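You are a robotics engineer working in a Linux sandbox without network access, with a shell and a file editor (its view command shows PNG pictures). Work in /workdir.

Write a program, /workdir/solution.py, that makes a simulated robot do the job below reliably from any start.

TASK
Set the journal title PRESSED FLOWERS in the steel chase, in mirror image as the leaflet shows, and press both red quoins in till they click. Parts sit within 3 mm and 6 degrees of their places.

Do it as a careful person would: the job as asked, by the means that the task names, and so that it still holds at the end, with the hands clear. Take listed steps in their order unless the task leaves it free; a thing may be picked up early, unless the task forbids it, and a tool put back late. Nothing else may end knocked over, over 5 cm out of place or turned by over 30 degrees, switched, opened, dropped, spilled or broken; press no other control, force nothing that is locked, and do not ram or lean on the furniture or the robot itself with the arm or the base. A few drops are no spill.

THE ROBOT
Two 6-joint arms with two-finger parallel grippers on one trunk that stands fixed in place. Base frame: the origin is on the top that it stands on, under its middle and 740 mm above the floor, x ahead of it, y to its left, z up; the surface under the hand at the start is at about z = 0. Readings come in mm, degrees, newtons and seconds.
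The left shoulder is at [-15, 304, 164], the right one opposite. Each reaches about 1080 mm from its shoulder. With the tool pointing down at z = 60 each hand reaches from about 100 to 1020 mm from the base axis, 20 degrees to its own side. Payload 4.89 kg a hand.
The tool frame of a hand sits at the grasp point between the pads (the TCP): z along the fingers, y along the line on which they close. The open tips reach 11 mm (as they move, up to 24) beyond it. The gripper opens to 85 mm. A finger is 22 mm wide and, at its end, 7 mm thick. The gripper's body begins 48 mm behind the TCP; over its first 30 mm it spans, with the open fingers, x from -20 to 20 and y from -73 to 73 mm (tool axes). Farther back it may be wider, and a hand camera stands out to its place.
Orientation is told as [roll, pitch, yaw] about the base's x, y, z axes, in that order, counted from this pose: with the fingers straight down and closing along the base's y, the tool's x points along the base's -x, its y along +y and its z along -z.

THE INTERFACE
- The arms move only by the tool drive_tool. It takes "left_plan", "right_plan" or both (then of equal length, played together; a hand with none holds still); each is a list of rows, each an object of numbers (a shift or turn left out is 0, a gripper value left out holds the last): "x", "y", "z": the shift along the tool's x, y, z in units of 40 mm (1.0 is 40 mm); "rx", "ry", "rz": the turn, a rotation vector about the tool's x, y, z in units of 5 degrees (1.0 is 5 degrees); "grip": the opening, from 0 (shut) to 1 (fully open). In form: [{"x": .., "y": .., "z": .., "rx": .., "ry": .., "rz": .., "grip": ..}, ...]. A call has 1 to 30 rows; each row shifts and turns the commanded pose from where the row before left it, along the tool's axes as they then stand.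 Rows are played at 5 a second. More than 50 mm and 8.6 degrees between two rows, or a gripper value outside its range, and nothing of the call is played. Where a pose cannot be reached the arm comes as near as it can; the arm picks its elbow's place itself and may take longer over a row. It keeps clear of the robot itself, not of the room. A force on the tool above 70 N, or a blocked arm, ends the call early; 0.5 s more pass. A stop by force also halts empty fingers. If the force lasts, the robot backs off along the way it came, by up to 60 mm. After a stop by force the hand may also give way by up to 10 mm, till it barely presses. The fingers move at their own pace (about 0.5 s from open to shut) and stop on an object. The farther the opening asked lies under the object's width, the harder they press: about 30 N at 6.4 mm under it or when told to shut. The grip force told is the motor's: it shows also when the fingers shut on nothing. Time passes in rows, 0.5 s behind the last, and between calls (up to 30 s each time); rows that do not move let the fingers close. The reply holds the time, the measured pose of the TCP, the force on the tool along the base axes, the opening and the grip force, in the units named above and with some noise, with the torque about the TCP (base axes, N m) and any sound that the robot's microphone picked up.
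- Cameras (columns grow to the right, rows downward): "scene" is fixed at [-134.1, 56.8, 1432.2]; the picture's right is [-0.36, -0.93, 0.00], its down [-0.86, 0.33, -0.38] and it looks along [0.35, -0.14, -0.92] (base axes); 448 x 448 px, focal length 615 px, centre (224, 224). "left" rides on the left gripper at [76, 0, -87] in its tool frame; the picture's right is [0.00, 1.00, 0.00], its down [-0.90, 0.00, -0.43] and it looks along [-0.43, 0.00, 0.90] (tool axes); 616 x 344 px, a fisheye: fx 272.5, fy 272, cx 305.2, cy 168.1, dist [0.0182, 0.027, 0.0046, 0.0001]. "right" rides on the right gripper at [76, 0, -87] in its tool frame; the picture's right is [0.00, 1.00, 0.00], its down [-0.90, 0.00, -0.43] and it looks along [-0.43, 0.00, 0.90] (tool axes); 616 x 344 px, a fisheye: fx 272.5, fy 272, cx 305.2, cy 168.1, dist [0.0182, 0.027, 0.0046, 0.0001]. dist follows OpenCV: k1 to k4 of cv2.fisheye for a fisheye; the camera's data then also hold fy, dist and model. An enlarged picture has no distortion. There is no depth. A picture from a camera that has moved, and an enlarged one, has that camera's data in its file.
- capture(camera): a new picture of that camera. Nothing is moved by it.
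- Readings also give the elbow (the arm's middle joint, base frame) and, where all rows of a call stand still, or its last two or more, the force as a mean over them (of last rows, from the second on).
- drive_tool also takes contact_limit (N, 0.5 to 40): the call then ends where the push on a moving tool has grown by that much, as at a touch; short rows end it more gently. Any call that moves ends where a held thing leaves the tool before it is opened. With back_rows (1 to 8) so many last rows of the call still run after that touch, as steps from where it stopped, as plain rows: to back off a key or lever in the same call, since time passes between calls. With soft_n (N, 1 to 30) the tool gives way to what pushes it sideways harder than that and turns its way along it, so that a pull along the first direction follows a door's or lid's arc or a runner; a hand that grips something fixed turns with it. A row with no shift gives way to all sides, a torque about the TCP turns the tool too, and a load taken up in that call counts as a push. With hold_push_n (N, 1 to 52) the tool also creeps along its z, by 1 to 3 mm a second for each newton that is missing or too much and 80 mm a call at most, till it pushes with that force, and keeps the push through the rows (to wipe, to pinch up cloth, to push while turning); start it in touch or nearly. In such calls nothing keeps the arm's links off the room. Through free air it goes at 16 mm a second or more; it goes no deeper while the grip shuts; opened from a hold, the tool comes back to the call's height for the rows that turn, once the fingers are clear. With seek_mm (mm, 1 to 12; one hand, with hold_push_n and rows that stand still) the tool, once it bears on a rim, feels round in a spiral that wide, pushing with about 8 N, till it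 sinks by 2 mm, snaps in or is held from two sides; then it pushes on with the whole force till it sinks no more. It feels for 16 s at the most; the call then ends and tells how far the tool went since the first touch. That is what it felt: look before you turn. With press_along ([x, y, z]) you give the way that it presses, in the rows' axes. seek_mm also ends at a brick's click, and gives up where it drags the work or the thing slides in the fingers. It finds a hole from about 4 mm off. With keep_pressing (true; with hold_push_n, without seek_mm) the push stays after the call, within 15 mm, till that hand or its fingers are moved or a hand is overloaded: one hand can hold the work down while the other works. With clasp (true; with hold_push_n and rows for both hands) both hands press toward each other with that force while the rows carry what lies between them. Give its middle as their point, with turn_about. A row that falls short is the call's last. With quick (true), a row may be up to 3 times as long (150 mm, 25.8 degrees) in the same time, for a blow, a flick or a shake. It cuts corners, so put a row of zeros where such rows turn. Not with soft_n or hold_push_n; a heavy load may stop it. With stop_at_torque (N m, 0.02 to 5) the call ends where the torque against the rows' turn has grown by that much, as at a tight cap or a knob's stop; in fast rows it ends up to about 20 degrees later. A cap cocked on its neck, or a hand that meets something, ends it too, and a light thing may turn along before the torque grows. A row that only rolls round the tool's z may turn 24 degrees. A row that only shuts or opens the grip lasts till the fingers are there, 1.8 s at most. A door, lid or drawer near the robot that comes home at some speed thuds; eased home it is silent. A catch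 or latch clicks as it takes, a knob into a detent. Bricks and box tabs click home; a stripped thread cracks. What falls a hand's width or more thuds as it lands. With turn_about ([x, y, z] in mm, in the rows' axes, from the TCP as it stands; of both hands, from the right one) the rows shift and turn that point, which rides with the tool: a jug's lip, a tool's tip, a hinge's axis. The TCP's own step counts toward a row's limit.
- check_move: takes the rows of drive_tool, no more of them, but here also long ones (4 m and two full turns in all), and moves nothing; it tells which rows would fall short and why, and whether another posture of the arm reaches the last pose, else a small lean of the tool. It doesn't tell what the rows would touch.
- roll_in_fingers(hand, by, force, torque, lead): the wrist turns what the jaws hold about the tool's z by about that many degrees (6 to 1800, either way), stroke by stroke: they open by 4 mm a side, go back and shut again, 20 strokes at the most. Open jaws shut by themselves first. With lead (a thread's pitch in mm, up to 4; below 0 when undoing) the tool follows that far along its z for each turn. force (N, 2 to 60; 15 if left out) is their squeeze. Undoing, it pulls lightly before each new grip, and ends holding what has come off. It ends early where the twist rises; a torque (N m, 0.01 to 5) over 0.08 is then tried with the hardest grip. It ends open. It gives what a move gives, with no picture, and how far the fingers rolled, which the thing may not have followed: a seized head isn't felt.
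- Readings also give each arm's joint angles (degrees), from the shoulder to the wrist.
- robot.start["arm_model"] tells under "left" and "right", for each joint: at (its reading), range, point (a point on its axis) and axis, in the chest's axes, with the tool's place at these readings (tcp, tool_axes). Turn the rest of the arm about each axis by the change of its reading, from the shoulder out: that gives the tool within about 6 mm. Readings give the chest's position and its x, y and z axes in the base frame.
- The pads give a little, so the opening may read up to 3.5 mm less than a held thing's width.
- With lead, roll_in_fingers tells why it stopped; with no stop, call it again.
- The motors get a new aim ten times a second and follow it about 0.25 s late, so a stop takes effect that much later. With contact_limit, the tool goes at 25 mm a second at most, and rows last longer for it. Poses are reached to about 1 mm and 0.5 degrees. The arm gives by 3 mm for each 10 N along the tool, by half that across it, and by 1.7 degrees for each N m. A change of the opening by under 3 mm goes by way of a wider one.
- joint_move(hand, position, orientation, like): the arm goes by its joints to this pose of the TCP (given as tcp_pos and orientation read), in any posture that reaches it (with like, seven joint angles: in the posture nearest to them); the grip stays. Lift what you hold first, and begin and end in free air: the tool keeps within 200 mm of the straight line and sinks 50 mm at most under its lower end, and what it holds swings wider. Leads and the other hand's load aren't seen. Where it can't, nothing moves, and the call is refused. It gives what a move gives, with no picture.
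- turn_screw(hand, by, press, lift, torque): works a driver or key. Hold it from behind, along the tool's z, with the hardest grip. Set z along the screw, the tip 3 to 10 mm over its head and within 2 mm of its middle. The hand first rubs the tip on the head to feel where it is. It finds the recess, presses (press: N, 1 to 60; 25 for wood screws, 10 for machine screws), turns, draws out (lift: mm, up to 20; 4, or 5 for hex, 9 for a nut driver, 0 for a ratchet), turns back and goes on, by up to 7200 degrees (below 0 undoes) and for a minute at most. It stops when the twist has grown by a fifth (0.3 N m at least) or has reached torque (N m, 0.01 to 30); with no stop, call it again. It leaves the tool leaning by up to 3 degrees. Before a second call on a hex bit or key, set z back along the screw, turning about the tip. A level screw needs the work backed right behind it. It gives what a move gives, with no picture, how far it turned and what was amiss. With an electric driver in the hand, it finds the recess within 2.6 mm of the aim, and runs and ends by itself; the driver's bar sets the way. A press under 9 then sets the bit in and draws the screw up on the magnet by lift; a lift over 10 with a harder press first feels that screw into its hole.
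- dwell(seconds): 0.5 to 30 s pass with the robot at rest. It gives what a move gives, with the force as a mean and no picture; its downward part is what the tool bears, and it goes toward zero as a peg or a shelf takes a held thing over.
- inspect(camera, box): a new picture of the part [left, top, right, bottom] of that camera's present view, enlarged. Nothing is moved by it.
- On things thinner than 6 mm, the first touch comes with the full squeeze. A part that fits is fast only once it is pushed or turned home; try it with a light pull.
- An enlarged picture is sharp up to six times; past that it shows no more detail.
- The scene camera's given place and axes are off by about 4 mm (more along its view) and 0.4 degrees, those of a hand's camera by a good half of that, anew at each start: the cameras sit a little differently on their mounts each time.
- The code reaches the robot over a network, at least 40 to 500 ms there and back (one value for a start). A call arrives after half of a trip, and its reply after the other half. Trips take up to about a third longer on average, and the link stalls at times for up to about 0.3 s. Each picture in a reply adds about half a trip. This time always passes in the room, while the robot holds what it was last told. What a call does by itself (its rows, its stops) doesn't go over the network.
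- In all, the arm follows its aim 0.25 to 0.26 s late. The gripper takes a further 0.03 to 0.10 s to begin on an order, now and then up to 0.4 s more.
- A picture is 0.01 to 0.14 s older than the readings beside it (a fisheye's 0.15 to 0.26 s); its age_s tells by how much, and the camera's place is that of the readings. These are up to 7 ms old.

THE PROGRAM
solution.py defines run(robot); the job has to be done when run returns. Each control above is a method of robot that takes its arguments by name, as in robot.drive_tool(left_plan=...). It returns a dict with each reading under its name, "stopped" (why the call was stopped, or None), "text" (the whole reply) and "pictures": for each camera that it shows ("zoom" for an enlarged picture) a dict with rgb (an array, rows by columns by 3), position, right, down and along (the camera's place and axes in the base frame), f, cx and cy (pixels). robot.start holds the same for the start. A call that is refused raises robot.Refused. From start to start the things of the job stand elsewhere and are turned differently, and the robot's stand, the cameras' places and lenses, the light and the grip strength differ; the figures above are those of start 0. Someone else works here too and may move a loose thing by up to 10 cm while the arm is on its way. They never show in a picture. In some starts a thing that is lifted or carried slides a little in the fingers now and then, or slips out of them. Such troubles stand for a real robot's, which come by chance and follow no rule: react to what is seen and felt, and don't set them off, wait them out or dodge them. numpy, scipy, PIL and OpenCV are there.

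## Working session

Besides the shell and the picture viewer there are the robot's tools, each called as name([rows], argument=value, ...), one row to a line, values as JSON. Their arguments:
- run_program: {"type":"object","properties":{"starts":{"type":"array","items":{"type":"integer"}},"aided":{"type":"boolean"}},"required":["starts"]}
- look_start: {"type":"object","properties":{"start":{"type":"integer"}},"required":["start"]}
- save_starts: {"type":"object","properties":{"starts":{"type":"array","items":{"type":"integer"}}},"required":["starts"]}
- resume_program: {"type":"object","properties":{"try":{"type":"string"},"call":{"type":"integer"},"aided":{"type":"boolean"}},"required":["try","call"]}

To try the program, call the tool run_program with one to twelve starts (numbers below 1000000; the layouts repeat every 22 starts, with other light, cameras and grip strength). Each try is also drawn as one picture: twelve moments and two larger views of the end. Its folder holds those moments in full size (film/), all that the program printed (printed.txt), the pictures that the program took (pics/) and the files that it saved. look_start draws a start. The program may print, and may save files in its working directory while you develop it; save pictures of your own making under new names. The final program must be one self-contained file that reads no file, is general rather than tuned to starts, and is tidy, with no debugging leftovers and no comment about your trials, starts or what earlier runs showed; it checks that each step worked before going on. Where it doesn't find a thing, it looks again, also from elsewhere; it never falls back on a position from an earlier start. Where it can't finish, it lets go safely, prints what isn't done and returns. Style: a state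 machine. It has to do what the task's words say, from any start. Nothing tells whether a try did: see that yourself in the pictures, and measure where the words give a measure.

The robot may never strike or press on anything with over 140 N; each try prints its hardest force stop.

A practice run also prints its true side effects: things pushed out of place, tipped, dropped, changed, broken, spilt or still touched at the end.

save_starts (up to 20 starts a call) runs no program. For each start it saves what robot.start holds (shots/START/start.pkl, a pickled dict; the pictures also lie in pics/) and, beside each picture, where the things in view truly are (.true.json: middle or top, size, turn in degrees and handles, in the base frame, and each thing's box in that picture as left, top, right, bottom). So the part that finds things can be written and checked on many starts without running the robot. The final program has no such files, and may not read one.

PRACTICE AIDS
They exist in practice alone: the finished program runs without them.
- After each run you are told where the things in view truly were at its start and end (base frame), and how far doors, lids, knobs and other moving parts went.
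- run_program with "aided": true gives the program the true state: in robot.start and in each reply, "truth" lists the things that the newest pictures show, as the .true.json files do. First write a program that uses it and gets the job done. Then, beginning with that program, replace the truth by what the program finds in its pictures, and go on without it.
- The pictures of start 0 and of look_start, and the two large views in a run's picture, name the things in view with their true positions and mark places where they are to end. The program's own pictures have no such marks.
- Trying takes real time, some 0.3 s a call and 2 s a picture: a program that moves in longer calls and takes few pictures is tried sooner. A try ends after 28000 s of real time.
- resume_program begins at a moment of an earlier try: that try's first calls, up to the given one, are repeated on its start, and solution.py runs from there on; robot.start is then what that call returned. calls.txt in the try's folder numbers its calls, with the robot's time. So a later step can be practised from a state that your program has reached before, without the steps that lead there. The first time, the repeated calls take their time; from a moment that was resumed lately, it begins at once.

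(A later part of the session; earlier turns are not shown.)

```bash
cd /workdir && cat src/00_head.py src/05_things.py && head -c 1500 src/10_glyphs.py && echo ... && cat src/20_motion.py
```

```text
"""Sets PRESSED FLOWERS in the steel chase, in mirror image, and locks both rows with the red quoins.

Units are mm, degrees and newtons, in the robot's base frame unless said otherwise.
"""
import contextlib
import copy
import functools
import itertools
import math

import cv2
import numpy as np
from scipy import ndimage
from scipy.spatial.transform import Rotation

# The robot.
X, Y, Z = np.eye(3)
TOOL_DOWN = np.diag([-1.0, 1.0, -1.0])
FULL_OPENING = 85.0
PAD_HALF_WIDTH = 11.0
CAMERA_AXES = np.array([[0.0, -0.902, -0.431], [1.0, 0.0, 0.0], [0.0, -0.431, 0.902]])   # in the tool frame
CAMERA_PLACE = np.array([76.0, 0.0, -87.5])
FISHEYE_FOCAL, FISHEYE_CENTRE, FISHEYE_SIZE = 275.0, np.array([305.0, 168.0]), np.array([616, 344])
MAST_POLE = (np.array([0.0, 0.0, 110.0]), np.array([-170.0, 0.0, 900.0]), 22.0)


# The job. A part's frame lies at its middle: x along the row, y up the letter, z out of its face.
# The chase's frame lies on the table: x toward the closed end of its two pockets.
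DEPTH = 24.0
SIZES = {letter: np.array([width, DEPTH, 23.0]) for letter, width in
         dict(P=17, R=18, E=16.5, S=16, D=19, F=15.5, L=15, O=19.5, W=24, B=17.5, T=18.5).items()}
SIZES.update({"wide spacer": np.array([18.0, DEPTH, 20.0]), "narrow spacer": np.array([12.5, DEPTH, 20.0]),
              "quoin": np.array([13.6, DEPTH, 21.8]), "block": np.array([17.5, DEPTH, 23.0])})
ROWS = ((25.0, [*"PRESSED", "wide spacer"]), (-25.0, [*"FLOWERS", "narrow spacer"]))
CHASE_SIZE = np.array([190.0, 112.0, 13.0])
POCKET_END, POCKET_FLOOR, TYPE_TOP, MIDDLE_BAR = 76.0, 4.0, 27.0, 25.0
QUOIN_TAPER, QUOIN_FOOT = 7.0, (3.8, 1.4, 0)      # how high its foot is bevelled, and by how much
EDGE_LOSS, EDGE_LOSS_HELD = 0.13, 0.33            # how far inside its size a part's silhouette shows
TRAY_FLOOR = 6.0
LEAFLET_WIDTH, LEAFLET_LENGTH, LEAFLET_SLOPE = 418.0, 302.0, 61.0

# Weights of log red, green and blue by which each thing stands out from what is round it by about 1.
TINTS = {"ink": (-0.9, 0, 0), "block": (2, 0, -2), "wide spacer": (-2.6, 1, 1.6), "narrow spacer": (0.7, 0.7, -1.4),
         "quoin": (1.2, -1.2, 0), "chase": (5, -10, 5), "leaflet": (1.5, 0, 0)}
# The same for the tops of the plain parts against wood and steel.
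TOP_TINTS = {"quoin": (0.8, -1.2, 0.4), "narrow spacer": (-0.5, 1.6, -1.1), "wide spacer": (-2.6, 1, 1.6)}

# The faces of the type, seen from above, in tenths of a mm: the outline of the ink, then its holes.
GLYPHS = {
    "P": "-50,94 -63,82 -69,72 -72,61 -73,33 -71,20 -66,5 -56,-8 -39,-19 -20,-22 10,-22 12,-24 12,-86 8,-89 -15,-92 "
         "-16,-103 71,-104 71,-92 55,-89 52,-86 52,87 56,90 73,93 74,103 72,104 -10,104 -34,100 / -8,87 10,88 12,85 "
         "12,-4 10,-6 -5,-6 -20,0 -28,12 -32,26 -33,51 -29,70 -21,81",
    "R": "78,104 7,105 -9,104 -29,97 -38,91 -44,84 -50,72 -54,49 -53,29 -49,15 -45,6 -37,-4 -25,-12 -62,-86 -66,-89 "
         "-79,-93 -79,-104 -34,-104 -32,-103 9,-15 25,-16 26,-45 26,-87 8,-93 8,-103 77,-104 77,-93 63,-90 60,-87 "
         "60,85 62,89 79,93 / -2,86 14,88 25,88 26,86 26,6 24,1 6,1 -5,4 -13,11 -18,22 -21,44 -20,64 -15,78 -9,83",
    "E": "-60,104 -60,52 -59,51 -50,53 -47,83 -45,85 -27,87 14,87 15,85 15,13 14,11 -24,10 -26,13 -30,33 -39,33 "
         "-39,-29 -31,-30 -29,-28 -26,-10 -24,-7 13,-7 15,-9 15,-85 14,-87 2,-88 -52,-85 -55,-80 -60,-47 -69,-46 "
         "-70,-54 -69,-102 -68,-104 -42,-104 70,-104 70,-93 55,-90 51,-87 51,86 56,90 70,92 71,103",
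    "S": "-54,98 -55,96 -55,50 -43,50 -42,51 -37,74 -33,80 -19,86 -5,89 15,87 25,83 34,73 36,58 33,49 21,38 -39,13 "
         "-52,4 -59,-5 -66,-20 -69,-36 -67,-56 -60,-77 -55,-83 -43,-94 -31,-99 -16,-103 24,-104 45,-100 69,-93 "
         "68,-40 57,-40 50,-70 46,-75 35,-83 17,-88 -7,-88 -21,-83 -30,-76 -33,-71 -37,-54 -33,-40 -23,-30 -10,-23 "
         "17,-14 39,-4 50,5 57,12 64,24 68,46 67,63 6...
# --------------------------------------------------------------------------- geometry
# A tool pose is (x, y, z, roll, pitch, yaw); its yaw is not wrapped, so it also tells the wrist's turn.


def wrap(degrees):
    return (degrees + 180.0) % 360.0 - 180.0


def unit(v):
    return v / np.linalg.norm(v, axis=-1, keepdims=True)


def turn(axis, degrees):
    return Rotation.from_euler(axis, degrees, degrees=True).as_matrix()


def heading(v):
    return math.degrees(math.atan2(v[1], v[0]))


def axes_of(pose):
    return turn("xyz", np.asarray(pose, float)[..., 3:]) @ TOOL_DOWN


def pose_of(position, axes):
    return np.r_[position, Rotation.from_matrix(axes @ TOOL_DOWN).as_euler("xyz", degrees=True)]


def shifted(pose, by):
    return np.r_[pose[:3] + by, pose[3:]]


def tip_reach(opening):
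    """How far the finger tips stand beyond the TCP."""
    return 24.3 - 57.2 + math.sqrt(57.2 ** 2 - (opening / 2 - 6.2) ** 2)


class Frame:
    """A rigid placement: axes in columns, and an origin."""

    def __init__(self, axes, origin):
        self.axes = np.asarray(axes, float)
        self.origin = np.asarray(origin, float)

    @classmethod
    def flat(cls, x, y, z, yaw):
        return cls(turn("z", yaw), (x, y, z))

    @classmethod
    def tool(cls, pose):
        return cls(axes_of(pose), pose[:3])

    @property
    def yaw(self):
        return heading(self.axes[:, 0])

    def __call__(self, points):
        return np.asarray(points, float) @ self.axes.T + self.origin

    def __matmul__(self, other):
        return Frame(self.axes @ other.axes, self(other.origin))

    def inverse(self):
        return Frame(self.axes.T, -self.origin @ self.axes)

    def nudged(self, step):
        """Shifted by step[:3] and turned about its origin by the rotation vector step[3:] (radians)."""
        return Frame(cv2.Rodrigues(np.array(step[3:], float))[0] @ self.axes, self.origin + step[:3])


class Box:
    """An obstacle, with the distance to keep from it."""

    def __init__(self, frame, size, margin):
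        self.frame, self.half, self.margin = frame, np.asarray(size, float) / 2, margin

    def distance(self, points):
        over = np.abs((points - self.frame.origin) @ self.frame.axes) - self.half
        return np.linalg.norm(np.maximum(over, 0), axis=-1) + np.minimum(over.max(-1), 0)


def capsule_distance(points, start, end, radius):
    """Points (poses, n, 3) against one capsule for each pose."""
    start, along = start[..., None, :], (end - start)[..., None, :]
    share = np.clip(((points - start) * along).sum(-1) / (along * along).sum(-1), 0, 1)
    return np.linalg.norm(points - start - share[..., None] * along, axis=-1) - radius


def hand_balls(opening):
    """The hand as balls (x, y, z, radius) in the tool frame."""
    tip, half = tip_reach(opening), opening / 2
    balls = [(0, 0, -70, 24), (0, 0, -105, 42), (0, 0, -140, 42), (83, 0, -98, 23), (55, 0, -115, 14),
             (-44, -10, -92, 20), (-44, 10, -92, 20)]
    for s in (-1, 1):
        for x in (-10.5, -5.5, 0, 5.5, 10.5):
            for y, back in ((0.5, 0.5), (6.5, 0.5), (0.5, 8), (9.5, 8), (0.5, 16), (13, 16), (13, 26)):
                balls.append((x, s * (half + y), tip - back, 0.5))
        for x in (-8, 8):
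            balls += [(x, s * (half + 17), tip - 46, 13), (x, s * (half / 2 + 37), tip - 68, 13),
                      (x, s * 60, -66, 14), (x, s * 35, -70, 14)]
    return np.array(balls, float)


def interpolate(path, step, swing):
    """Poses along a path of way points, at most step mm and swing degrees apart."""
    poses = [path[0]]
    for a, b in zip(path[:-1], path[1:]):
        count = math.ceil(max(np.linalg.norm(b[:3] - a[:3]) / step, np.linalg.norm(b[3:] - a[3:]) / swing, 1))
        poses += list(np.linspace(a, b, count + 1)[1:])
    return np.array(poses)


def rows_along(poses):
    """The rows of drive_tool that lead from the first pose through the others."""
    axes, rows = axes_of(poses), []
    for i in range(len(poses) - 1):
        shift = (poses[i + 1, :3] - poses[i, :3]) @ axes[i] / 40
        spin = Rotation.from_matrix(axes[i].T @ axes[i + 1]).as_rotvec(degrees=True) / 5
        rows.append(dict(zip(("x", "y", "z", "rx", "ry", "rz"), map(float, np.r_[shift, spin]))))
    return rows


# --------------------------------------------------------------------------- arms


class Arm:
    """One arm: its readings, its shape for collision tests and its moves."""

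    def __init__(self, robot, name):
        self.robot, self.name = robot, name
        self.side = 1 if name == "left" else -1
        self.base = np.add(robot.start["chest position"], robot.start["arm_model"][name]["point"][0])
        self.park = np.r_[self.base[:2] + (220, self.side * 290), 290, 0, 0, self.side * 90]
        self.mount = Frame(np.eye(3), np.zeros(3))      # the true camera in the frame of the given one
        self.table = None                               # the table's colour in this arm's camera
        self.other, self.clicked = None, False
        self.read(robot.start)
        self.stance = self.pose                         # where it waits while the other arm works

    def read(self, reply):
        self.pose = self.unwound(np.r_[reply[self.name + "_tcp_pos"], reply[self.name + "_orientation"]])
        self.opening = reply[self.name + "_opening"]
        self.loaded = self.opening > 5 and reply[self.name + "_grip_force"] > 5
        self.stopped = reply.get("stopped")
        self.clicked |= "snap" in reply.get("heard", "")

    def solve(self, poses):
        """For each pose: how far it is within the joints' ranges, the last joint's angle, the links as capsules."""
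        poses = np.atleast_2d(poses)
        axes, up = axes_of(poses), np.array([0.0, 0.0, 1.0])
        tool_x, tool_z = axes[:, :, 0], axes[:, :, 2]
        hub = poses[:, :3] - 242 * tool_z
        out = hub - self.base
        radius = np.hypot(out[:, 0], out[:, 1])
        bearing = np.arctan2(out[:, 1], out[:, 0]) + self.side * np.arcsin(np.minimum(134 / radius, 1))
        ahead = np.c_[np.cos(bearing), np.sin(bearing), 0 * bearing]
        aside = self.side * np.cross(ahead, up)
        link = unit(self.side * np.cross(aside, tool_z))
        wrist = hub - 100 * link
        far, high = ((wrist - self.base) * ahead).sum(1), wrist[:, 2] - self.base[2]
        span = np.hypot(far, high)
        bend = np.arccos(np.clip((span ** 2 - 425 ** 2 - 392 ** 2) / (2 * 425 * 392), -1, 1))
        lean = np.arctan2(far, high) - np.arctan2(392 * np.sin(bend), 425 + 392 * np.cos(bend))
        elbow = self.base + 425 * (np.sin(lean)[:, None] * ahead + np.cos(lean)[:, None] * up)
        rough = poses[:, 5] - np.degrees(bearing)
        exact = np.degrees(np.arctan2((np.cross(link, tool_x) * tool_z).sum(1), -(link * tool_x).sum(1)))
        twist = rough + wrap(exact - rough)
        slack = np.min([radius - 175, span - 150, 795 - span, far - 20, 164 - np.abs(twist),
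                        np.degrees(lean) + 88, 50 - np.degrees(np.arcsin(np.abs((aside * tool_z).sum(1))))], axis=0)
        foot = self.base * (1, 1, 0) + 0 * ahead
        links = [(foot, foot + 45 * up, 78), (foot + 60 * up, foot + 175 * up, 62),
                 (self.base + 38 * aside, self.base + 155 * aside, 62),
                 (self.base + 138 * aside, elbow + 138 * aside, 52), (elbow + 155 * aside, elbow + 10 * aside, 60),
                 (elbow + 7 * aside, wrist - 127 * aside, 42), (wrist - 145 * aside, wrist, 42),
                 (wrist, hub, 42), (hub - 20 * tool_z, hub + 100 * tool_z, 42)]
        return slack, twist, links

    def unwound(self, pose):
        """The same pose with the yaw that the last joint can take."""
        pose = np.array(pose, float)
        pose[5] -= 360 * round(self.solve(pose)[1][0] / 360)
        return pose

    def capsules(self):
        """The waiting arm, with its hand."""
        tool = Frame.tool(self.stance)
        links = [(a[0], b[0], radius) for a, b, radius in self.solve(self.stance)[2]]
        return links + [(tool((0, 0, -40)), tool((0, 0, -100)), 80), (tool((0, 0, -110)), tool((83, 0, -98)), 30)]

    def clearance(self, poses, obstacles, opening, load=None):
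        """The least room to spare over these poses; below 0 where one is out of reach or too near something."""
        poses = np.atleast_2d(poses)
        slack, _, links = self.solve(poses)
        room = slack.min()
        if room < 0:
            return room
        balls = hand_balls(opening)
        if load is not None:
            balls = np.vstack([balls, np.c_[load, np.zeros(len(load))]])
        hand = np.einsum("nij,kj->nki", axes_of(poses), balls[:, :3]) + poses[:, None, :3]
        counts = (4, 10, 4, 10, 5, 3, 4)
        limbs = np.concatenate([np.linspace(a, b, n, axis=1) for (a, b, _), n in zip(links[2:], counts)], axis=1)
        girth = np.repeat([radius for _, _, radius in links[2:]], counts)
        points, radii = np.concatenate([limbs, hand], axis=1), np.r_[girth, balls[:, 3]]
        for first, own in ((sum(counts[:4]), links[:3]), (sum(counts[:6]), [links[3], links[5]])):
            for link in own:
                room = min(room, (capsule_distance(points[:, first:], *link) - radii[first:]).min() - 15)
        for link in self.other.capsules() + [MAST_POLE]:
            room = min(room, (capsule_distance(points, *link) - radii).min() - 30)
        for box in obstacles:
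            if room < 0:
                break
            low = points[..., 2] - radii < box.frame.origin[2] + np.abs(box.frame.axes[2]) @ box.half + 30
            if low.any():
                gaps = box.distance(points[low]) - np.broadcast_to(radii, low.shape)[low]
                room = min(room, gaps.min() - box.margin)
        return room

    def arc(self, a, b):
        """Way points from a to b that swing round the arm's base."""
        ends = [p[:2] - self.base[:2] for p in (a, b)]
        radii = np.linspace(*np.linalg.norm(ends, axis=1), 7)
        angles = np.radians(np.linspace(*map(heading, ends), 7))
        path = np.linspace(a, b, 7)
        path[:, :2] = self.base[:2] + radii[:, None] * np.c_[np.cos(angles), np.sin(angles)]
        return list(path)

    def routes(self, start, goal, obstacles, opening, load=None):
        """Clear paths from start to goal, the plainest first."""
        floor = min(0, self.clearance(start, obstacles, opening, load) - 0.5)

        def leg(a, b):
            for path in ([a, b], self.arc(a, b)):
                if self.clearance(interpolate(path, 15, 8), obstacles, opening, load) >= floor:
                    return path[1:]
            return None

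        height, middle = max(start[2], goal[2]), (start[5] + goal[5]) / 2
        options = [[], [np.r_[start[:2], height, start[3:]], np.r_[goal[:2], height, goal[3:]]]]
        hubs = [np.array(xy) * (1, self.side) for xy in ((300, 0), (330, 180), (250, -150), (400, 350), (350, -330))]
        hubs.sort(key=lambda xy: np.linalg.norm(xy - start[:2]) + np.linalg.norm(xy - goal[:2]))
        for lift in (0, 60, 150):
            above = [np.r_[p[:2], height + lift, p[3:]] for p in (start, goal)]
            for xy in hubs:
                at = np.r_[xy, height + lift]
                for via in ([np.r_[at, 0, 0, middle]], [np.r_[at, start[3:]], np.r_[at, goal[3:]]]):
                    options += [via, [above[0]] + via + [above[1]]] if lift else [via]
        for via in options:
            path = [start]
            for stop in via + [goal]:
                more = leg(path[-1], stop) if np.abs(stop - path[-1]).max() > 1e-6 else []
                if more is None:
                    break
                path += more
            else:
                yield path

    def allows(self, path):
        """Whether the robot's own test lets the arm follow the path."""
        poses = interpolate(path, 150, 40)[:31]
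        return "fall short" not in self.robot.check_move(**{self.name + "_plan": rows_along(poses)})["text"]

    def drive(self, rows, **options):
        """Plays the rows; gives the reason if the robot stopped them early."""
        for first in range(0, len(rows), 30):
            reply = self.robot.drive_tool(**{self.name + "_plan": rows[first:first + 30]}, **options)
            self.read(reply)
            if reply["stopped"]:
                return reply["stopped"]
        return None

    def follow(self, path, step=45.0, opening=None, **options):
        """Goes from where the tool stands through the way points, and comes to rest."""
        rows = rows_along(interpolate([self.pose] + list(path), step, 8.0)) + [{}]
        if opening is not None:
            rows[0]["grip"] = opening / FULL_OPENING
        return self.drive(rows, **options)

    def settle(self, pose, within):
        """Corrects what the last move has left over; tells whether the tool is then near that pose."""
        for _ in range(3):
            if np.linalg.norm(self.pose[:3] - pose[:3]) < within and np.abs(self.pose[3:] - pose[3:]).max() < within:
                return True
            if self.follow([pose]):
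                return False
        return np.abs(self.pose - pose).max() < within + 1.5

    def grip(self, opening):
        self.drive([{"grip": opening / FULL_OPENING}, {}])

    def look(self, point, radius):
        """An enlarged picture of what lies within radius of a point."""
        ray = (Frame.tool(self.pose) @ Frame(CAMERA_AXES, CAMERA_PLACE)).inverse()(point)
        pixel = FISHEYE_CENTRE + FISHEYE_FOCAL * math.atan2(np.hypot(*ray[:2]), ray[2]) * unit(ray[:2] + 1e-9)
        half = FISHEYE_FOCAL * math.atan2(radius, np.linalg.norm(ray))
        pixel = np.clip(pixel, (half + 1, 12), FISHEYE_SIZE - (half + 2, 12))
        box = np.round(np.r_[pixel - (half, 10), pixel + (half, 10)]).astype(int).tolist()
        return View(self.robot.inspect(camera=self.name, box=box)["pictures"]["zoom"], self)
```

```bash
cd /workdir && cat src/30_vision.py src/35_parts.py
```

```text
# --------------------------------------------------------------------------- pictures


class View:
    """An enlarged picture of a hand's camera, and how that hand stood."""

    def __init__(self, picture, arm):
        self.arm, self.tool = arm, Frame.tool(arm.pose)
        given = Frame(np.c_[picture["right"], picture["down"], picture["along"]], picture["position"])
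        self.lens = self.tool.inverse() @ given
        self.focal, self.centre = picture["f"], np.array([picture["cx"], picture["cy"]])
        self.logs = np.log(cv2.GaussianBlur(picture["rgb"].astype(np.float32), (0, 0), 0.7) + 4)
        self.free = np.ones(self.logs.shape[:2], np.uint8)
        balls = hand_balls(arm.opening)
        for side in (-1, 1):
            finger = balls[(side * balls[:, 1] > 0) & (balls[:, 2] > -40)]
            ends = [finger[:, :3] + finger[:, 3:] * way for way in np.vstack([np.eye(3), -np.eye(3)])]
            self.free = self.without(self.tool(np.vstack(ends))).free

    @property
    def camera(self):
        return self.tool @ self.arm.mount @ self.lens

    def without(self, corners):
        """The same picture, less what a convex body covers in it."""
        view = copy.copy(self)
        view.free = cv2.fillConvexPoly(self.free.copy(), cv2.convexHull(self.project(corners).astype(np.int32)), 0)
        return view

    def project(self, points):
        local = self.camera.inverse()(points)
        return self.centre + self.focal * local[..., :2] / np.maximum(local[..., 2:], 1)

    def scale(self, point):
        """Pixels to the mm at this point."""
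        return self.focal / max(self.camera.inverse()(point)[2], 1)

    def at_height(self, points, z):
        """Where the rays to these points cross a level plane."""
        rays = points - self.camera.origin
        return self.camera.origin + rays * (z - self.camera.origin[2]) / rays[..., 2:]

    def read(self, pixels):
        """The logs of the colours at a grid of pixels, and whether each is seen."""
        pixels = pixels.astype(np.float32)
        return (cv2.remap(self.logs, pixels, None, cv2.INTER_LINEAR, borderMode=cv2.BORDER_REPLICATE),
                cv2.remap(self.free, pixels, None, cv2.INTER_NEAREST) > 0)

    def sees(self, points):
        return self.read(self.project(points)[None])[1].all()

    def flattened(self, plane, half, step=1.0):
        """The picture on a grid round the plane's origin; columns go with its x, rows with its y."""
        x, y = np.meshgrid(*(step * np.arange(-round(h / step), round(h / step) + 1) for h in half))
        return self.read(self.project(plane(np.dstack([x, y, 0 * x]))))


def box_corners(size):
    return np.array(list(itertools.product(*[(-s / 2, s / 2) for s in size])))


def body(kind):
    """The corners of a part or the leaflet in its own frame."""
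    if kind == "leaflet":
        return (box_corners((LEAFLET_LENGTH, LEAFLET_WIDTH, 1)) + (LEAFLET_LENGTH / 2, 0, 0)) @ turn("y", LEAFLET_SLOPE)
    corners = box_corners(SIZES[kind])
    if kind == "quoin":
        foot = corners[corners[:, 2] < 0]
        return np.vstack([corners[corners[:, 2] > 0], foot + (0, 0, QUOIN_TAPER),
                          foot - np.sign(foot) * QUOIN_FOOT])
    return corners


@functools.lru_cache(maxsize=None)
def marks(kind):
    """The outlines on top of a letter or the chase, each with the tint inside it."""
    if kind == "chase":
        long, wide, top = CHASE_SIZE / (2, 2, 1)
        loops = [("chase", rectangle(-long, long, -wide, wide))]
        loops += [("quoin", [(-81, y), (-90, y + 6), (-90, y - 6)]) for y, _ in ROWS]
        return [(np.array(TINTS[tint]), np.c_[loop, np.full(len(loop), top)]) for tint, loop in loops]
    loops = [np.array([p.split(",") for p in text.split()], float) / 10 for text in GLYPHS[kind].split("/")]
    return [(np.array(TINTS["ink"]) * (-1 if i else 1), np.c_[loop, np.full(len(loop), SIZES[kind][2] / 2)])
            for i, loop in enumerate(loops)]


def outlines(kind, frame, view):
    """The closed lines by which a thing is measured: its marks, else its silhouette."""
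    if kind in GLYPHS or kind == "chase":
        return marks(kind)
    corners = body(kind)
    hull = cv2.convexHull(view.project(frame(corners)).astype(np.float32), returnPoints=False)[:, 0]
    return [(np.array(TINTS[kind]), corners[hull])]


class Trace:
    """The edges of a thing as one picture shows them, sought within reach (mm) of where it is thought to be."""

    def __init__(self, kind, frame, view, reach, held=False):
        self.view, self.scale = view, view.scale(frame.origin)
        self.spacing = 0.7 if kind in SIZES else 2.5
        points, across, tints = [], [], []
        for tint, loop in outlines(kind, frame, view):
            corners = view.project(frame(loop))
            sides = np.roll(corners, -1, 0) - corners
            lengths = np.linalg.norm(np.roll(loop, -1, 0) - loop, axis=1)
            at = np.arange(self.spacing / 2, lengths.sum(), self.spacing)
            side = np.searchsorted(np.cumsum(lengths), at)
            share = 1 - (np.cumsum(lengths)[side] - at) / lengths[side]
            inward = np.sign(cv2.contourArea(corners.astype(np.float32), oriented=True)) * np.array([-1, 1])
            points.append(loop[side] + share[:, None] * (np.roll(loop, -1, 0) - loop)[side])
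            across.append(unit(sides[side] + 1e-9)[:, ::-1] * inward)
            tints.append(np.tile(tint, (len(at), 1)))
        points, across, tints = np.vstack(points), np.vstack(across), np.vstack(tints)

        blur = max(0.15 * self.scale, 0.8 if kind in GLYPHS else 1.2)
        span = max(reach * self.scale, 1.5)
        offsets = blur / 2 * np.arange(-math.ceil(2 * span / blur) - 5, math.ceil(2 * span / blur) + 6)
        pixels = view.project(frame(points))
        colours, seen = 0, np.ones(len(points), bool)
        if kind == "chase":     # where a side shows, its upper and lower edge can't be told apart
            inside = ((view.project(frame(points * (1, 1, 0))) - pixels) * across).sum(1) > -0.3 * self.scale
            seen = inside | (np.abs(points[:, :2]) < CHASE_SIZE[:2] / 2 - 1).all(1)
        for aside in (-0.35, 0, 0.35):
            start = pixels + aside * self.spacing * self.scale * across[:, ::-1] * (1, -1)
            logs, free = view.read(start[:, None] + offsets[:, None] * across[:, None])
            colours, seen = colours + np.exp(logs), seen & (held | free.all(1))
        # The plain colours tell best where a blurred edge lies; their logs tell it from a shadow.
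        plain, logs = (6 * (ndimage.gaussian_filter1d(values, 2, axis=1, order=1) * tints[:, None]).sum(2)
                       for values in (colours / colours.mean(1, keepdims=True), np.log(colours)))
        rises = np.minimum(plain, 1.6 * logs)
        peak = (rises * (np.abs(offsets) <= span) * np.exp(-0.5 * (offsets / span) ** 2)).argmax(1)
        rows, peak = np.arange(len(peak)), np.clip(peak, 1, len(offsets) - 2)
        before, rise, after = rises[rows, peak - 1], rises[rows, peak], rises[rows, peak + 1]
        offset = offsets[peak] + blur / 2 * np.clip((after - before) / (4 * rise - 2 * (after + before) + 1e-9), -1, 1)
        if kind in SIZES and kind not in GLYPHS:
            offset -= self.scale * (EDGE_LOSS_HELD if held else EDGE_LOSS)
        found = seen & (rise > 0.18)
        self.sought = seen.sum()
        self.points, self.across = points[found], across[found]
        self.pixels = (pixels + offset[:, None] * across)[found]

    def misses(self, frame):
        return ((self.view.project(frame(self.points)) - self.pixels) * self.across).sum(1) / self.scale

    def support(self, frame):
        """The share of the sought outline that the picture bears out."""
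        return np.exp(-(self.misses(frame) / math.hypot(0.25, 0.7 / self.scale)) ** 2).sum() / max(self.sought, 1)


# How far a thing may be off, as shifts (mm) and turns (radians), if it lies flat and if it leans on something.
LEVEL, LEANING = (20, 20, 0, 0, 0, 1), (10, 10, 3, 0.5, 0.5, 0.5)


def adjust(misses, doubts, reach, start=None):
    """The step that makes the misses least, with the doubts as its expected size; it keeps to 0 where they are 0."""
    spread = np.diag(np.asarray(doubts, float))[np.flatnonzero(doubts)]
    steps = np.zeros(len(spread)) if start is None else start @ np.linalg.pinv(spread)
    for _ in range(3):
        now = misses(steps @ spread)
        slopes = np.array([misses((steps + d) @ spread) - now for d in 1e-4 * np.eye(len(steps))]).T / 1e-4
        weighted = slopes.T / (1 + (3 * now / reach) ** 2)
        steps -= np.linalg.solve(weighted @ slopes + np.eye(len(steps)), weighted @ now + steps)
    return steps @ spread


def fit(kind, frame, views, reaches=(2.5, 1.2, 0.7), doubts=LEVEL, hand=None):
    """The thing's frame that agrees best with the pictures, and the share of its outline that they bear out.

    For a thing that is held, hand is the tool's frame, and the doubts are along its axes.
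    """
    axes = np.kron(np.eye(2), hand.axes if hand else np.eye(3))
    for reach in reaches:
        traces = [Trace(kind, frame, view, reach, held=bool(hand)) for view in views]
        step = adjust(lambda step: np.concatenate([t.misses(frame.nudged(axes @ step)) for t in traces]), doubts, reach)
        frame = frame.nudged(axes @ step)
    return frame, sum(t.support(frame) * t.sought for t in traces) / max(sum(t.sought for t in traces), 40)


def stamp(areas, yaw, half, step=1.0):
    """A filter that gives the weighted sum of the means over these areas (weight, loops), turned by yaw."""
    size, total = 2 * round(half / step) + 1, 0
    for weight, loops in areas:
        fine = np.zeros((4 * size, 4 * size), np.uint8)
        turned = [np.asarray(loop, float)[:, :2] @ turn("z", yaw)[:2, :2].T for loop in loops]
        cv2.fillPoly(fine, [np.round(16 * (4 * loop / step + 2 * size - 0.5)).astype(np.int32) for loop in turned],
                     255, shift=4)
        coarse = cv2.resize(fine, (size, size), interpolation=cv2.INTER_AREA).astype(np.float32)
        total = total + weight * coarse / coarse.sum()
    return total.astype(np.float32)


def rectangle(x0, x1, y0, y1):
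    return [(x0, y0), (x1, y0), (x1, y1), (x0, y1)]


# --------------------------------------------------------------------------- the chase and the leaflet


def table_colour(views):
    """The logs of the green table's colour, as this camera gives them."""
    logs = np.vstack([view.logs[::4, ::4][view.free[::4, ::4] > 0] for view in views])
    grey = logs @ TINTS["chase"]
    return np.median(logs[(grey < np.percentile(grey, 45)) & (grey > np.percentile(grey, 10))], axis=0)


def mosaic(views, centre, half, step):
    """The mean of the pictures on a level plane, less the table's colour."""
    total, count = 0, 0
    for view in views:
        logs, seen = view.flattened(Frame.flat(*centre, 0), half, step)
        total, count = total + (logs - view.arm.table) * seen[..., None], count + seen
    return total / np.maximum(count, 1)[..., None]


def best_place(layers, centre, yaws, half, step):
    """The level frame where the stamps of the layers (picture, areas) respond most."""
    best = (-np.inf, None)
    for yaw in yaws:
        response = sum(cv2.filter2D(picture.astype(np.float32), -1, stamp(areas, yaw, half, step),
                                    borderType=cv2.BORDER_CONSTANT) for picture, areas in layers)
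        _, top, _, at = cv2.minMaxLoc(response)
        if top > best[0]:
            best = (top, Frame.flat(*(centre[:2] + step * (np.array(at) - np.array(response.shape[::-1]) // 2)), 0, yaw))
    return best[1]


def find_chase(views):
    centre, (long, wide) = np.array([280.0, 0.0, CHASE_SIZE[2]]), CHASE_SIZE[:2] / 2
    picture = mosaic(views, centre, (260, 360), 3)
    plate = rectangle(-long, long, -wide, wide)
    rim = [rectangle(-long - 12, long + 12, -wide - 12, wide + 12), plate]
    redness = np.clip(picture @ TINTS["quoin"], 0, 0.6)
    layers = [(np.clip(picture @ TINTS["chase"], 0, 1), [(1, [plate]), (-1, rim)]),
              (redness, [(1, [rectangle(-90, -64, y - 6, y + 6) for y, _ in ROWS]), (-1, [plate])])]
    return fit("chase", best_place(layers, centre, range(0, 360, 4), 126, 3), views, (8, 4, 3))


def find_leaflet(views):
    centre, wide = np.array([470.0, 0.0, 0.0]), LEAFLET_WIDTH / 2
    picture = mosaic(views, centre, (120, 520), 3)
    paper = np.clip(np.minimum(picture @ TINTS["leaflet"] * 2, picture @ TINTS["chase"] * 2), 0, 1)
    areas = [(1, [rectangle(3, 24, -wide, wide)]), (-0.8, [rectangle(-20, -3, -wide, wide)]),
             (-0.2, [rectangle(3, 24, wide + 15, wide + 45), rectangle(3, 24, -wide - 45, -wide - 15)])]
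    frame = best_place([(paper, areas)], centre, np.arange(-20, 20.1, 1), 260, 3)
    return fit("leaflet", frame, views, (10, 5, 3))


def calibrate(arm, chase, views):
    """Finds how the arm's camera really sits, from pictures of the chase from several sides; gives the chase too."""
    doubts, step = np.r_[LEVEL, (1.5,) * 3, (0.003,) * 3], np.zeros(12)

    def placed(step):
        arm.mount = Frame(np.eye(3), CAMERA_PLACE).nudged(step[6:]) @ Frame(np.eye(3), -CAMERA_PLACE)
        return chase.nudged(step[:6])

    def misses(step):
        frame = placed(step)
        return np.concatenate([trace.misses(frame) for trace in traces])

    for reach in (8, 5, 2.5, 1.2, 0.8):
        traces = [Trace("chase", placed(step), view, reach) for view in views]
        step = adjust(misses, doubts, reach, step)
    return fit("chase", placed(step), views[-3:], (1.2,))

# --------------------------------------------------------------------------- the parts


class Part:
    """A letter, spacer or quoin as last seen; a "block" is a letter whose face hasn't been read."""

    def __init__(self, kind, frame, support=1.0, scale=0.0):
        self.kind, self.frame, self.support = kind, frame, support
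        self.close = scale > 3.2        # seen from near enough to be grasped
        self.sides_seen = None          # from how many sides it was examined, if it was

    @property
    def corners(self):
        return self.frame(body(self.kind))

    @property
    def upright(self):
        return self.frame.axes[2, 2] > 0.99

    @property
    def askew(self):
        return np.abs(self.frame.axes[2]).max() < 0.99

    @property
    def trust(self):
        examined = bool(self.sides_seen) and self.kind not in TOP_TINTS
        return self.support + 0.5 * (self.kind != "block") + 0.3 * self.close + 0.5 * examined

    def box(self, margin):
        return Box(self.frame, SIZES[self.kind], margin)

    def distance(self, point):
        return np.linalg.norm(self.frame.origin[:2] - point[:2])

    def fills(self, slot):
        return self.distance(slot.frame.origin) < 2.6 and abs(wrap(self.frame.yaw - slot.frame.yaw)) < 4


def resting(kind, frame, view, floor):
    """The frame, moved along the camera's ray till the part stands on the floor at this height."""
    return Frame(frame.axes, view.at_height(frame.origin, floor - (body(kind) @ frame.axes[2]).min()))


def fit_resting(kind, frame, views, floors):
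    """Fits a part that stands on one of these floors, where the first picture shows this frame."""
    fits = [fit(kind, resting(kind, frame, views[0], floor), views) for floor in floors]
    return Part(kind, *max(fits, key=lambda found: found[1]), views[0].scale(frame.origin))


@functools.lru_cache(maxsize=None)
def letter_stamps():
    """For each letter and each 10 degrees, a filter that gives how much lighter the wood is than the ink."""
    stamps = []
    for letter in GLYPHS:
        ink, half = [loop for _, loop in marks(letter)], SIZES[letter][0] / 2 - 0.5
        areas = [(1, [rectangle(-half, half, -11.5, 11.5)] + ink), (-1, ink)]
        stamps.append([stamp(areas, yaw, 17).ravel() for yaw in range(0, 360, 10)])
    return np.array(stamps)


def likely_letters(view, face):
    """The letters, with their frames, that may be printed near the origin of this plane."""
    logs, _ = view.flattened(face, (25, 25))
    windows = np.lib.stride_tricks.sliding_window_view(logs[..., 0], (35, 35)).reshape(17 * 17, -1)
    contrast = letter_stamps() @ np.ascontiguousarray(windows.T)
    found = []
    for letter, table in zip(GLYPHS, contrast):
        best = table.max(1).argmax()
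        for near in (best, best + 18):
            yaws = np.arange(near - 1, near + 2) % 36
            yaw, row, column = np.unravel_index(table[yaws].argmax(), (3, 17, 17))
            place = Frame.flat(column - 8, row - 8, -SIZES[letter][2] / 2, 10 * yaws[yaw])
            found.append((table[yaws].max(), letter, face @ place))
    found.sort(key=lambda entry: -entry[0])
    return [(letter, frame) for value, letter, frame in found[:5] if value > max(0.3, 0.8 * found[0][0])]


def likeness(part, view):
    """The correlation between the picture and the letter's face with a little of its dark surround."""
    size, ink = SIZES[part.kind], [loop for _, loop in marks(part.kind)]
    logs, _ = view.flattened(part.frame @ Frame.flat(0, 0, size[2] / 2, 0), (13, 13), 0.5)
    face = stamp([(1, [rectangle(-size[0] / 2, size[0] / 2, -DEPTH / 2, DEPTH / 2)] + ink)], 0, 13, 0.5)
    return np.corrcoef(np.exp(logs[..., 0]).ravel(), cv2.GaussianBlur(face, (0, 0), 1).ravel())[0, 1]


def read_letter(view, point, floors):
    likely = likely_letters(view, Frame.flat(*point, 0))
    parts = [fit_resting(letter, frame, [view], floors) for letter, frame in likely]
    for part in parts:
        part.support = (part.support + likeness(part, view)) / 2
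    return max((part for part in parts if part.support > 0.6), key=lambda part: part.support, default=None)


def read_side(block, view):
    """The letter on an upright face of a block that has fallen over, if the picture shows one."""
    parts = []
    for axis in np.vstack([np.eye(3), -np.eye(3)]):
        out, middle = block.frame.axes @ axis, block.frame(axis * SIZES["block"] / 2)
        if abs(out[2]) < 0.5 and out @ unit(view.camera.origin - middle) > 0.25:
            for letter, frame in likely_letters(view, Frame(np.c_[np.cross(Z, out), Z, out], middle)):
                square = np.round(block.frame.axes.T @ frame.axes)
                if np.abs(square).sum() == 3:
                    floor = block.corners[:, 2].min()
                    parts.append(fit_resting(letter, Frame(block.frame.axes @ square, frame.origin), [view], [floor]))
    return max((part for part in parts if part.support > 0.7), key=lambda part: part.support + likeness(part, view),
               default=None)


def find_in_hand(kind, frame, view):
    """A held part, which may have slid or swung in the fingers since it had this frame."""
    doubts, found = (3, 1, 3, 0, 0.2, 0.02), []
    for along, down in ((0, 0), (0, 4), (0, -4), (4, 0), (-4, 0), (0, 8)):
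        start = Frame(frame.axes, frame.origin + view.tool.axes @ (along, 0, down))
        found.append(Part(kind, *fit(kind, start, [view], (3, 2, 1.2, 0.7), doubts, view.tool)))
        if found[-1].support > 0.8:
            break
    return max(found, key=lambda part: part.support)


def top_colour(part, view):
    """How clearly the picture has the colour of a spacer or quoin where its top should be; 0.25 is enough."""
    size = SIZES[part.kind]
    logs, _ = view.flattened(part.frame @ Frame.flat(0, 0, size[2] / 2 + 1, 0), size[:2] / 2 - 3)
    return np.percentile((logs - view.arm.table) @ TOP_TINTS[part.kind], 25)


def find_in_slot(slot, before, view):
    """The part that stands in this slot, behind the one before, or a little short of it; or None."""
    if slot.kind == "quoin":
        return slot if top_colour(slot, view) > 0.25 else None
    views = [view if slot.kind in GLYPHS else view.without(before.corners)]
    fits = [fit(slot.kind, slot.frame @ Frame.flat(-short, 0, 0, 0), views) for short in (0, 3, 6)]
    part = Part(slot.kind, *max(fits, key=lambda found: found[1]), view.scale(slot.frame.origin))
    return part if part.support + (0 if slot.kind in GLYPHS else top_colour(part, view) / 2) > 0.65 else None


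def is_set(slot, view):
    """Whether a picture of the whole chase shows the right part in this slot."""
    if slot.kind in TOP_TINTS:
        return top_colour(slot, view) > 0.25
    part = find_in_slot(slot, None, view)
    return part is not None and part.fills(slot)


def covering(kind, view, points, turns, floor, count):
    """Of the frames with these axes on this floor, the few whose silhouettes best match points of a level plane."""
    ways = turn("z", np.arange(0, 360, 15)[:, None])[:, :2, 0]
    middle, corners = points.mean(0), body(kind) @ turns.transpose(0, 2, 1)
    origins = view.at_height(middle[None], floor - corners[..., 2:].min(1))
    silhouettes = view.at_height(origins[:, None] + corners, middle[2])
    over = (points[:, :2] @ ways.T).max(0) - (silhouettes[..., :2] @ ways.T).max(1)
    shifts = 2 * over @ ways / len(ways)
    best = np.argsort(np.std(over - shifts @ ways.T, axis=1))[:count]
    return [Frame(turns[i], origins[i] + np.r_[shifts[i], 0]) for i in best]


def match_blob(kind, views, points, floors):
    """The part, standing, lying or leaning, whose silhouette covers these points of a level plane; or None."""
    view, scale = views[0], views[0].scale(points.mean(0))
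    yaws, rests = turn("z", np.arange(0, 180, 10)[:, None]), [np.eye(3), turn("y", 90), turn("x", 90)]
    if kind == "quoin" and scale > 3:
        rests += [turn("y", -90), turn("x", -90), turn("x", 180)]
    guesses = [covering(kind, view, points, yaws @ rest, floors[0], 1)[0] for rest in rests]
    flat = max((fit_resting(kind, frame, views, floors) for frame in guesses),
               key=lambda part: part.support + 0.08 * part.upright)
    enough = 0.25 if kind == "block" else 0.4
    if flat.support < (0.6 if len(views) > 1 else enough):
        turns = Rotation.random(2000, 0).as_matrix()
        guesses = [frame for floor in floors for frame in covering(kind, view, points, turns, floor, 6)]
        fits = [fit(kind, frame, views, (4, 2.5, 1.2, 0.7), LEANING) for frame in guesses]
        leaning = Part(kind, *max(fits, key=lambda found: found[1]), scale)
        if leaning.askew and leaning.support > max(0.45, flat.support + 0.15):
            return leaning
    return flat if flat.support > enough else None


def colour_masks(logs):
    """Where a picture, less the table's colour, has the colour of each kind of part."""
    red, yellow = logs[..., 0] - logs[..., 1], logs[..., 1] - logs[..., 2]
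    return {"quoin": (red > 0.5) & (yellow < 0.25),
            "narrow spacer": (yellow > 0.4) & (yellow > 1.35 * red),
            "wide spacer": (logs @ TINTS["wide spacer"] > 0.5) & (yellow < -0.15),
            "block": (red > 0.12) & (red < 0.6) & (yellow > 0.1) & (yellow < 0.6)}


def disc(diameter):
    return cv2.getStructuringElement(cv2.MORPH_ELLIPSE, (diameter, diameter))


def find_parts(views, floors_at, height):
    """The parts with tops at about this height that the first picture shows whole; the others help to measure them.

    floors_at tells at what heights a part may stand at a point.
    """
    view = views[0]
    plane = Frame.flat(*view.at_height(view.camera((0, 0, 100)), height), 0)
    half = round(min(480 / view.scale(plane.origin), 300))
    logs, seen = view.flattened(plane, (half, half))
    logs = logs - view.arm.table
    masks, parts = colour_masks(cv2.GaussianBlur(logs, (0, 0), 0.7)), []

    def points_of(mask):
        return plane(np.c_[columns - half, rows - half, 0 * rows])

    def take(part):
        if part and view.sees(part.corners) and all(other.distance(part.frame.origin) > 9 for other in parts):
            parts.append(part)
            outline = view.at_height(part.corners, plane.origin[2])[:, :2] - plane.origin[:2] + half
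            taken = cv2.fillConvexPoly(np.zeros(seen.shape, np.uint8), cv2.convexHull(outline.astype(np.int32)), 1)
            seen[cv2.dilate(taken, disc(5)) > 0] = False

    ink = cv2.morphologyEx(logs[..., 0].astype(np.float32), cv2.MORPH_BLACKHAT, disc(7))
    warm = cv2.dilate(((logs[..., 0] - logs[..., 2] > 0.1) & (logs[..., 0] > -0.3)).astype(np.uint8), disc(5))
    inky = cv2.GaussianBlur(np.clip(ink - 0.15, 0, 0.6) * warm * seen, (0, 0), 5)
    for point in points_of((inky == ndimage.maximum_filter(inky, 11)) & (inky > 0.06)):
        if floors_at(point) and all(part.distance(point) > 9 for part in parts):
            take(read_letter(view, point, floors_at(point)))
    for kind, mask in masks.items():
        mask = cv2.morphologyEx((mask & seen).astype(np.uint8), cv2.MORPH_CLOSE, disc(3))
        count, labels = cv2.connectedComponents(cv2.morphologyEx(mask, cv2.MORPH_OPEN, disc(11 if kind == "block" else 7)))
        for label in range(1, count):
            points = points_of(labels == label)
            if 150 < len(points) < 1500 and floors_at(points.mean(0)):
                take(match_blob(kind, views, points, floors_at(points.mean(0))))
    return parts
```

```bash
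cd /workdir && cat src/40_bench.py
```

```text
# --------------------------------------------------------------------------- the bench


def slots():
    """What goes where in the chase, in the leaflet's order."""
    for y, kinds in ROWS:
        end = POCKET_END
        for kind in kinds:
            yield kind, Frame.flat(end - SIZES[kind][0] / 2, y, POCKET_FLOOR + SIZES[kind][2] / 2, 0)
            end -= SIZES[kind][0]
    for y, _ in ROWS:
        yield "quoin", Frame.flat((end - POCKET_END) / 2, y, POCKET_FLOOR + SIZES["quoin"][2] / 2, 0)


SLOTS = list(slots())


class Bench:
    """What is known of the things on the table."""

    def __init__(self):
        self.chase, self.leaflet = None, None
        self.loose, self.filled, self.bare_spots = [], 0, []

    def slot(self, index):
        return Part(SLOTS[index][0], self.chase @ SLOTS[index][1])

    def set_parts(self):
        return [self.slot(i) for i in range(self.filled)]

    def chase_box(self, margin):
        return Box(self.chase @ Frame.flat(0, 0, CHASE_SIZE[2] / 2, 0), CHASE_SIZE, margin)

    def room(self, height):
        """The mast, the leaflet, bounds short of the walls, and a floor at this height."""
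        leaflet, width = (self.leaflet, LEAFLET_WIDTH) if self.leaflet else (Frame.flat(425, 0, 0, 0), 900)
        board = leaflet @ Frame(turn("y", -LEAFLET_SLOPE), (0, 0, 0)) @ Frame.flat(LEAFLET_LENGTH / 2, 0, -70, 0)
        return [Box(Frame.flat(0, 0, height - 100, 0), (4000, 4000, 200), 0), Box(board, (LEAFLET_LENGTH, width, 140), 8),
                Box(Frame.flat(-18, 0, 107, 0), (190, 60, 30), 8), Box(Frame.flat(770, 0, 0, 0), (200, 4000, 3000), 0),
                *(Box(Frame.flat(0, y, 0, 0), (4000, 200, 3000), 0) for y in (-920, 920)),
                *(Box(Frame.flat(0, 0, 45, yaw), (100, 42, 90), 4) for yaw in (0, 45, 90, 135))]

    def for_travel(self):
        return self.room(36)

    def for_work(self, without=None):
        """All that the hand must keep clear of when it goes down to a part."""
        return (self.room(1.5) + [self.chase_box(0.7)] + [part.box(0.2) for part in self.set_parts()]
                + [part.box(3) for part in self.loose if part is not without])

    def floors_at(self, point):
        """The heights at which a part may stand there."""
        if abs(point[1]) > 640 or not -110 < point[0] < 680:
            return ()
        if any(part.distance(point) < 20 for part in self.set_parts()):
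            return POCKET_FLOOR, CHASE_SIZE[2], TYPE_TOP
        if self.chase_box(0).distance(np.r_[point[:2], 1]) < 0:
            return POCKET_FLOOR, CHASE_SIZE[2]
        return 0.0, TRAY_FLOOR

    def is_loose(self, part, view):
        """Whether this is neither a part that is already set nor a red mark of the chase."""
        if part.frame.origin[2] < TYPE_TOP and any(other.distance(part.frame.origin) < 7 for other in self.set_parts()):
            return False
        x, y, _ = self.chase.inverse()(view.at_height(part.frame.origin, POCKET_FLOOR + 3))
        return not (part.kind == "quoin" and -100 < x < -55 and abs(abs(y) - ROWS[0][0]) < 14)

    def parts_in(self, views, height=25.0):
        views = [view.without(self.leaflet(body("leaflet"))) for view in views]
        return [part for part in find_parts(views, self.floors_at, height) if self.is_loose(part, views[0])]

    def note(self, parts):
        """Takes in parts that were just seen, unless a better sight of the same is at hand."""
        for part in sorted(parts, key=lambda part: part.trust):
            near = [old for old in self.loose if old.distance(part.frame.origin) < 13]
            if not any(old.trust > part.trust + 0.2 and old.distance(part.frame.origin) < 7 for old in near):
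                self.loose = [old for old in self.loose if old not in near] + [part]

    def renew(self, part, views):
        """Takes in pictures of a part's place; gives what lies there now."""
        seen = self.parts_in(views, max(25.0, part.corners[:, 2].max()))
        if all(other.distance(part.frame.origin) > 13 for other in seen):
            self.forget(part)
        self.note(seen)
        return min((other for other in self.loose if other.distance(part.frame.origin) <= 13),
                   key=lambda other: other.distance(part.frame.origin), default=None)

    def forget(self, part):
        self.loose = [other for other in self.loose if other is not part]

    def doubtful(self):
        """Parts that may be something else than they seemed from afar, the likeliest first."""
        needed = [kind for kind, _ in SLOTS[self.filled:]]
        kinds = [part.kind for part in self.loose]
        return sorted((part for part in self.loose if part.sides_seen is None and (
            part.kind == "block" or not part.close and kinds.count(part.kind) > needed.count(part.kind) + (part.kind in "BT"))),
            key=lambda part: -part.support - (part.kind == "block"))

    def map_bare_table(self, views):
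        centre = np.array([290.0, 0.0, 0.0])
        picture = mosaic(views, centre, (200, 400), 2)
        coloured = (np.abs(picture @ (1, -1, 0)) > 0.14) | (picture[..., 0] == 0)
        rows, columns = np.nonzero(ndimage.distance_transform_edt(np.pad(~coloured, 1))[1:-1:10, 1:-1:10] > 11)
        self.bare_spots = list(centre + np.c_[20 * columns - 200, 20 * rows - 400, 0 * rows])

    def free_spots(self, part):
        """Places on the bare table with room round them, the roomiest and handiest first."""
        others = [other for other in self.loose if other is not part]

        def room(spot):
            return min([other.distance(spot) - 20 for other in others] + [self.chase_box(0).distance(spot),
                       -self.leaflet.inverse()(spot)[0] - 30, np.hypot(*spot[:2]) - 140, 70])

        spots = []
        for spot in sorted(self.bare_spots, key=lambda spot: part.distance(spot) - 8 * room(spot)):
            if room(spot) > 25 and part.distance(spot) > 20 and all(np.linalg.norm(spot - s) > 45 for s in spots):
                spots.append(spot)
        return spots[:12]


# --------------------------------------------------------------------------- grasps

RISE = 42.0             # how high parts are lifted
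TIPS_ABOVE_FOOT = 12.0  # so that the tips stay above the chase when the part is down in it
PADS_BEHIND = 2.5       # so that the pads stay off the part that was set before
PLAY = 3.0              # how far short of its place a letter or spacer goes down


def grip_frame(closing, back, tips, width):
    """The tool in a part's frame: closing along one way, coming from another, the middle of its tips at a point."""
    return Frame(np.c_[np.cross(back, closing), closing, -back], tips + tip_reach(width) * back)


def twins(part):
    """The part's frames that look alike."""
    return [part.frame @ Frame.flat(0, 0, 0, yaw) for yaw in ((0,) if part.kind in GLYPHS and part.kind != "O" else (0, 180))]


def setting_grips(kind):
    width, _, height = SIZES[kind]
    tips = np.array([min(0, width / 2 - PAD_HALF_WIDTH - PADS_BEHIND), 0, TIPS_ABOVE_FOOT - height / 2])
    return [grip_frame(way, Z, tips, DEPTH) for way in (Y, -Y)]


def shifting_grips(part):
    """Grips to take a part elsewhere, each with the part's axis that is then up; first those that right it."""
    up, size = np.round(part.frame.axes[2]), SIZES[part.kind]
    sides = [axis for axis in np.vstack([np.eye(3), -np.eye(3)]) if axis @ up == 0]
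    if part.kind == "block":
        better = sides if part.sides_seen == 4 else []
    else:
        better = sides if up[2] < 0 else [] if up[2] > 0 else [Z, -Z] if "spacer" in part.kind else [Z]
    ways = [(new_up, way * np.cross(up, new_up), new_up, lean)
            for lean in (45, 35, 55, 25, 65) for new_up in better for way in (1, -1)]
    ways += [(up, closing, np.cross(closing, up), lean) for lean in (0, 12, -12, 24, -24, 34, -34, 44, -44) for closing in sides]
    for new_up, closing, toward, lean in ways:
        back, tips = math.cos(math.radians(lean)) * up + math.sin(math.radians(lean)) * toward, np.zeros(3)
        for axis in (up, new_up):
            corner = tips @ axis + np.abs(axis) @ size / 2 - PAD_HALF_WIDTH * abs(np.cross(back, closing) @ axis)
            tips = tips + axis * max(0, 3 - corner)
        yield grip_frame(closing, back, tips, np.abs(closing) @ size), new_up


def entrance(arm, tool, openings, obstacles, load, rise=RISE):
    """The arm's pose for this frame of the tool, and one above it with a clear way between them; or None."""
    pose = arm.unwound(pose_of(tool.origin, tool.axes))
    if all(arm.clearance(pose, obstacles, opening) >= 0 for opening in openings):
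        for way, carried in ((Z, None), (-tool.axes[:, 2], load)):
            above = shifted(pose, way * rise / way[2])
            if arm.clearance(np.linspace(pose, above, 7)[1:], obstacles, max(openings), carried) >= 0:
                return pose, above
    return None


class Plan:
    """How an arm takes a part, and where to: its slot, or else a spot of the table to take it anew from."""

    def __init__(self, bench, arm, part, frame, grip, name):
        self.arm, self.part, self.grip, self.name = arm, part, grip, name
        self.width = np.abs(grip.axes[:, 1]) @ SIZES[part.kind]
        self.pick, self.put, self.spot = None, None, None
        obstacles = bench.for_work(part)
        for play in ((18,) if part.kind == "block" else (12, 9, 6)):
            self.opening = self.width + play
            self.pick = entrance(arm, frame @ grip, (self.opening, self.width), obstacles, self.load)
            if self.pick:
                break

    @property
    def load(self):
        return self.grip.inverse()(body(self.part.kind))

    def aim_at_slot(self, bench):
        tool = bench.slot(bench.filled).frame @ Frame.flat(0 if self.part.kind == "quoin" else -PLAY, 0, 0, 0) @ self.grip
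        self.spot = None
        self.put = entrance(self.arm, tool, (DEPTH + 8, DEPTH), bench.for_work(self.part), self.load, RISE - POCKET_FLOOR)
        return self.put

    def aim_at_table(self, bench, up):
        """Chooses a spot where the part, put down with this axis up, is easy to take again."""
        kind, obstacles = self.part.kind, bench.for_work(self.part)
        closing = np.round(self.grip.axes[:, 1])
        rest, height = np.array([np.cross(closing, up), closing, up]), np.abs(up) @ SIZES[kind] / 2
        start = self.pick[0][5]
        for spot in bench.free_spots(self.part):
            for yaw in sorted(range(0, 360, 30), key=lambda yaw: abs(wrap(yaw - start))):
                self.spot = Frame(turn("z", yaw) @ rest, spot + height * Z)
                self.put = entrance(self.arm, self.spot @ self.grip, (self.width + 10, self.width), obstacles, self.load)
                if self.put and (up[2] < 1 or kind == "block" or any(
                        next(setting_plans(bench, arm, Part(kind, self.spot)), None) for arm in (self.arm, self.arm.other))):
                    return self.put
        return None


def setting_plans(bench, arm, part):
    """The ways in which this arm can take an upright part straight to the next slot."""
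    for frame in twins(part):
        for i, grip in enumerate(setting_grips(part.kind)):
            tool = frame @ grip
            plan = Plan(bench, arm, part, frame, grip, (arm.name, i, *np.round(tool.axes[:2, 0]).tolist()))
            if plan.pick and plan.aim_at_slot(bench):
                yield plan


def shifting_plans(bench, arms, part):
    """The ways to take a part to a spot of the table."""
    for grip, up in shifting_grips(part):
        for arm in arms:
            tool = part.frame @ grip
            plan = Plan(bench, arm, part, part.frame, grip, (arm.name, *np.round(tool.axes[:2, ::2] * 2).ravel().tolist()))
            if plan.pick and plan.aim_at_table(bench, up):
                yield plan
```

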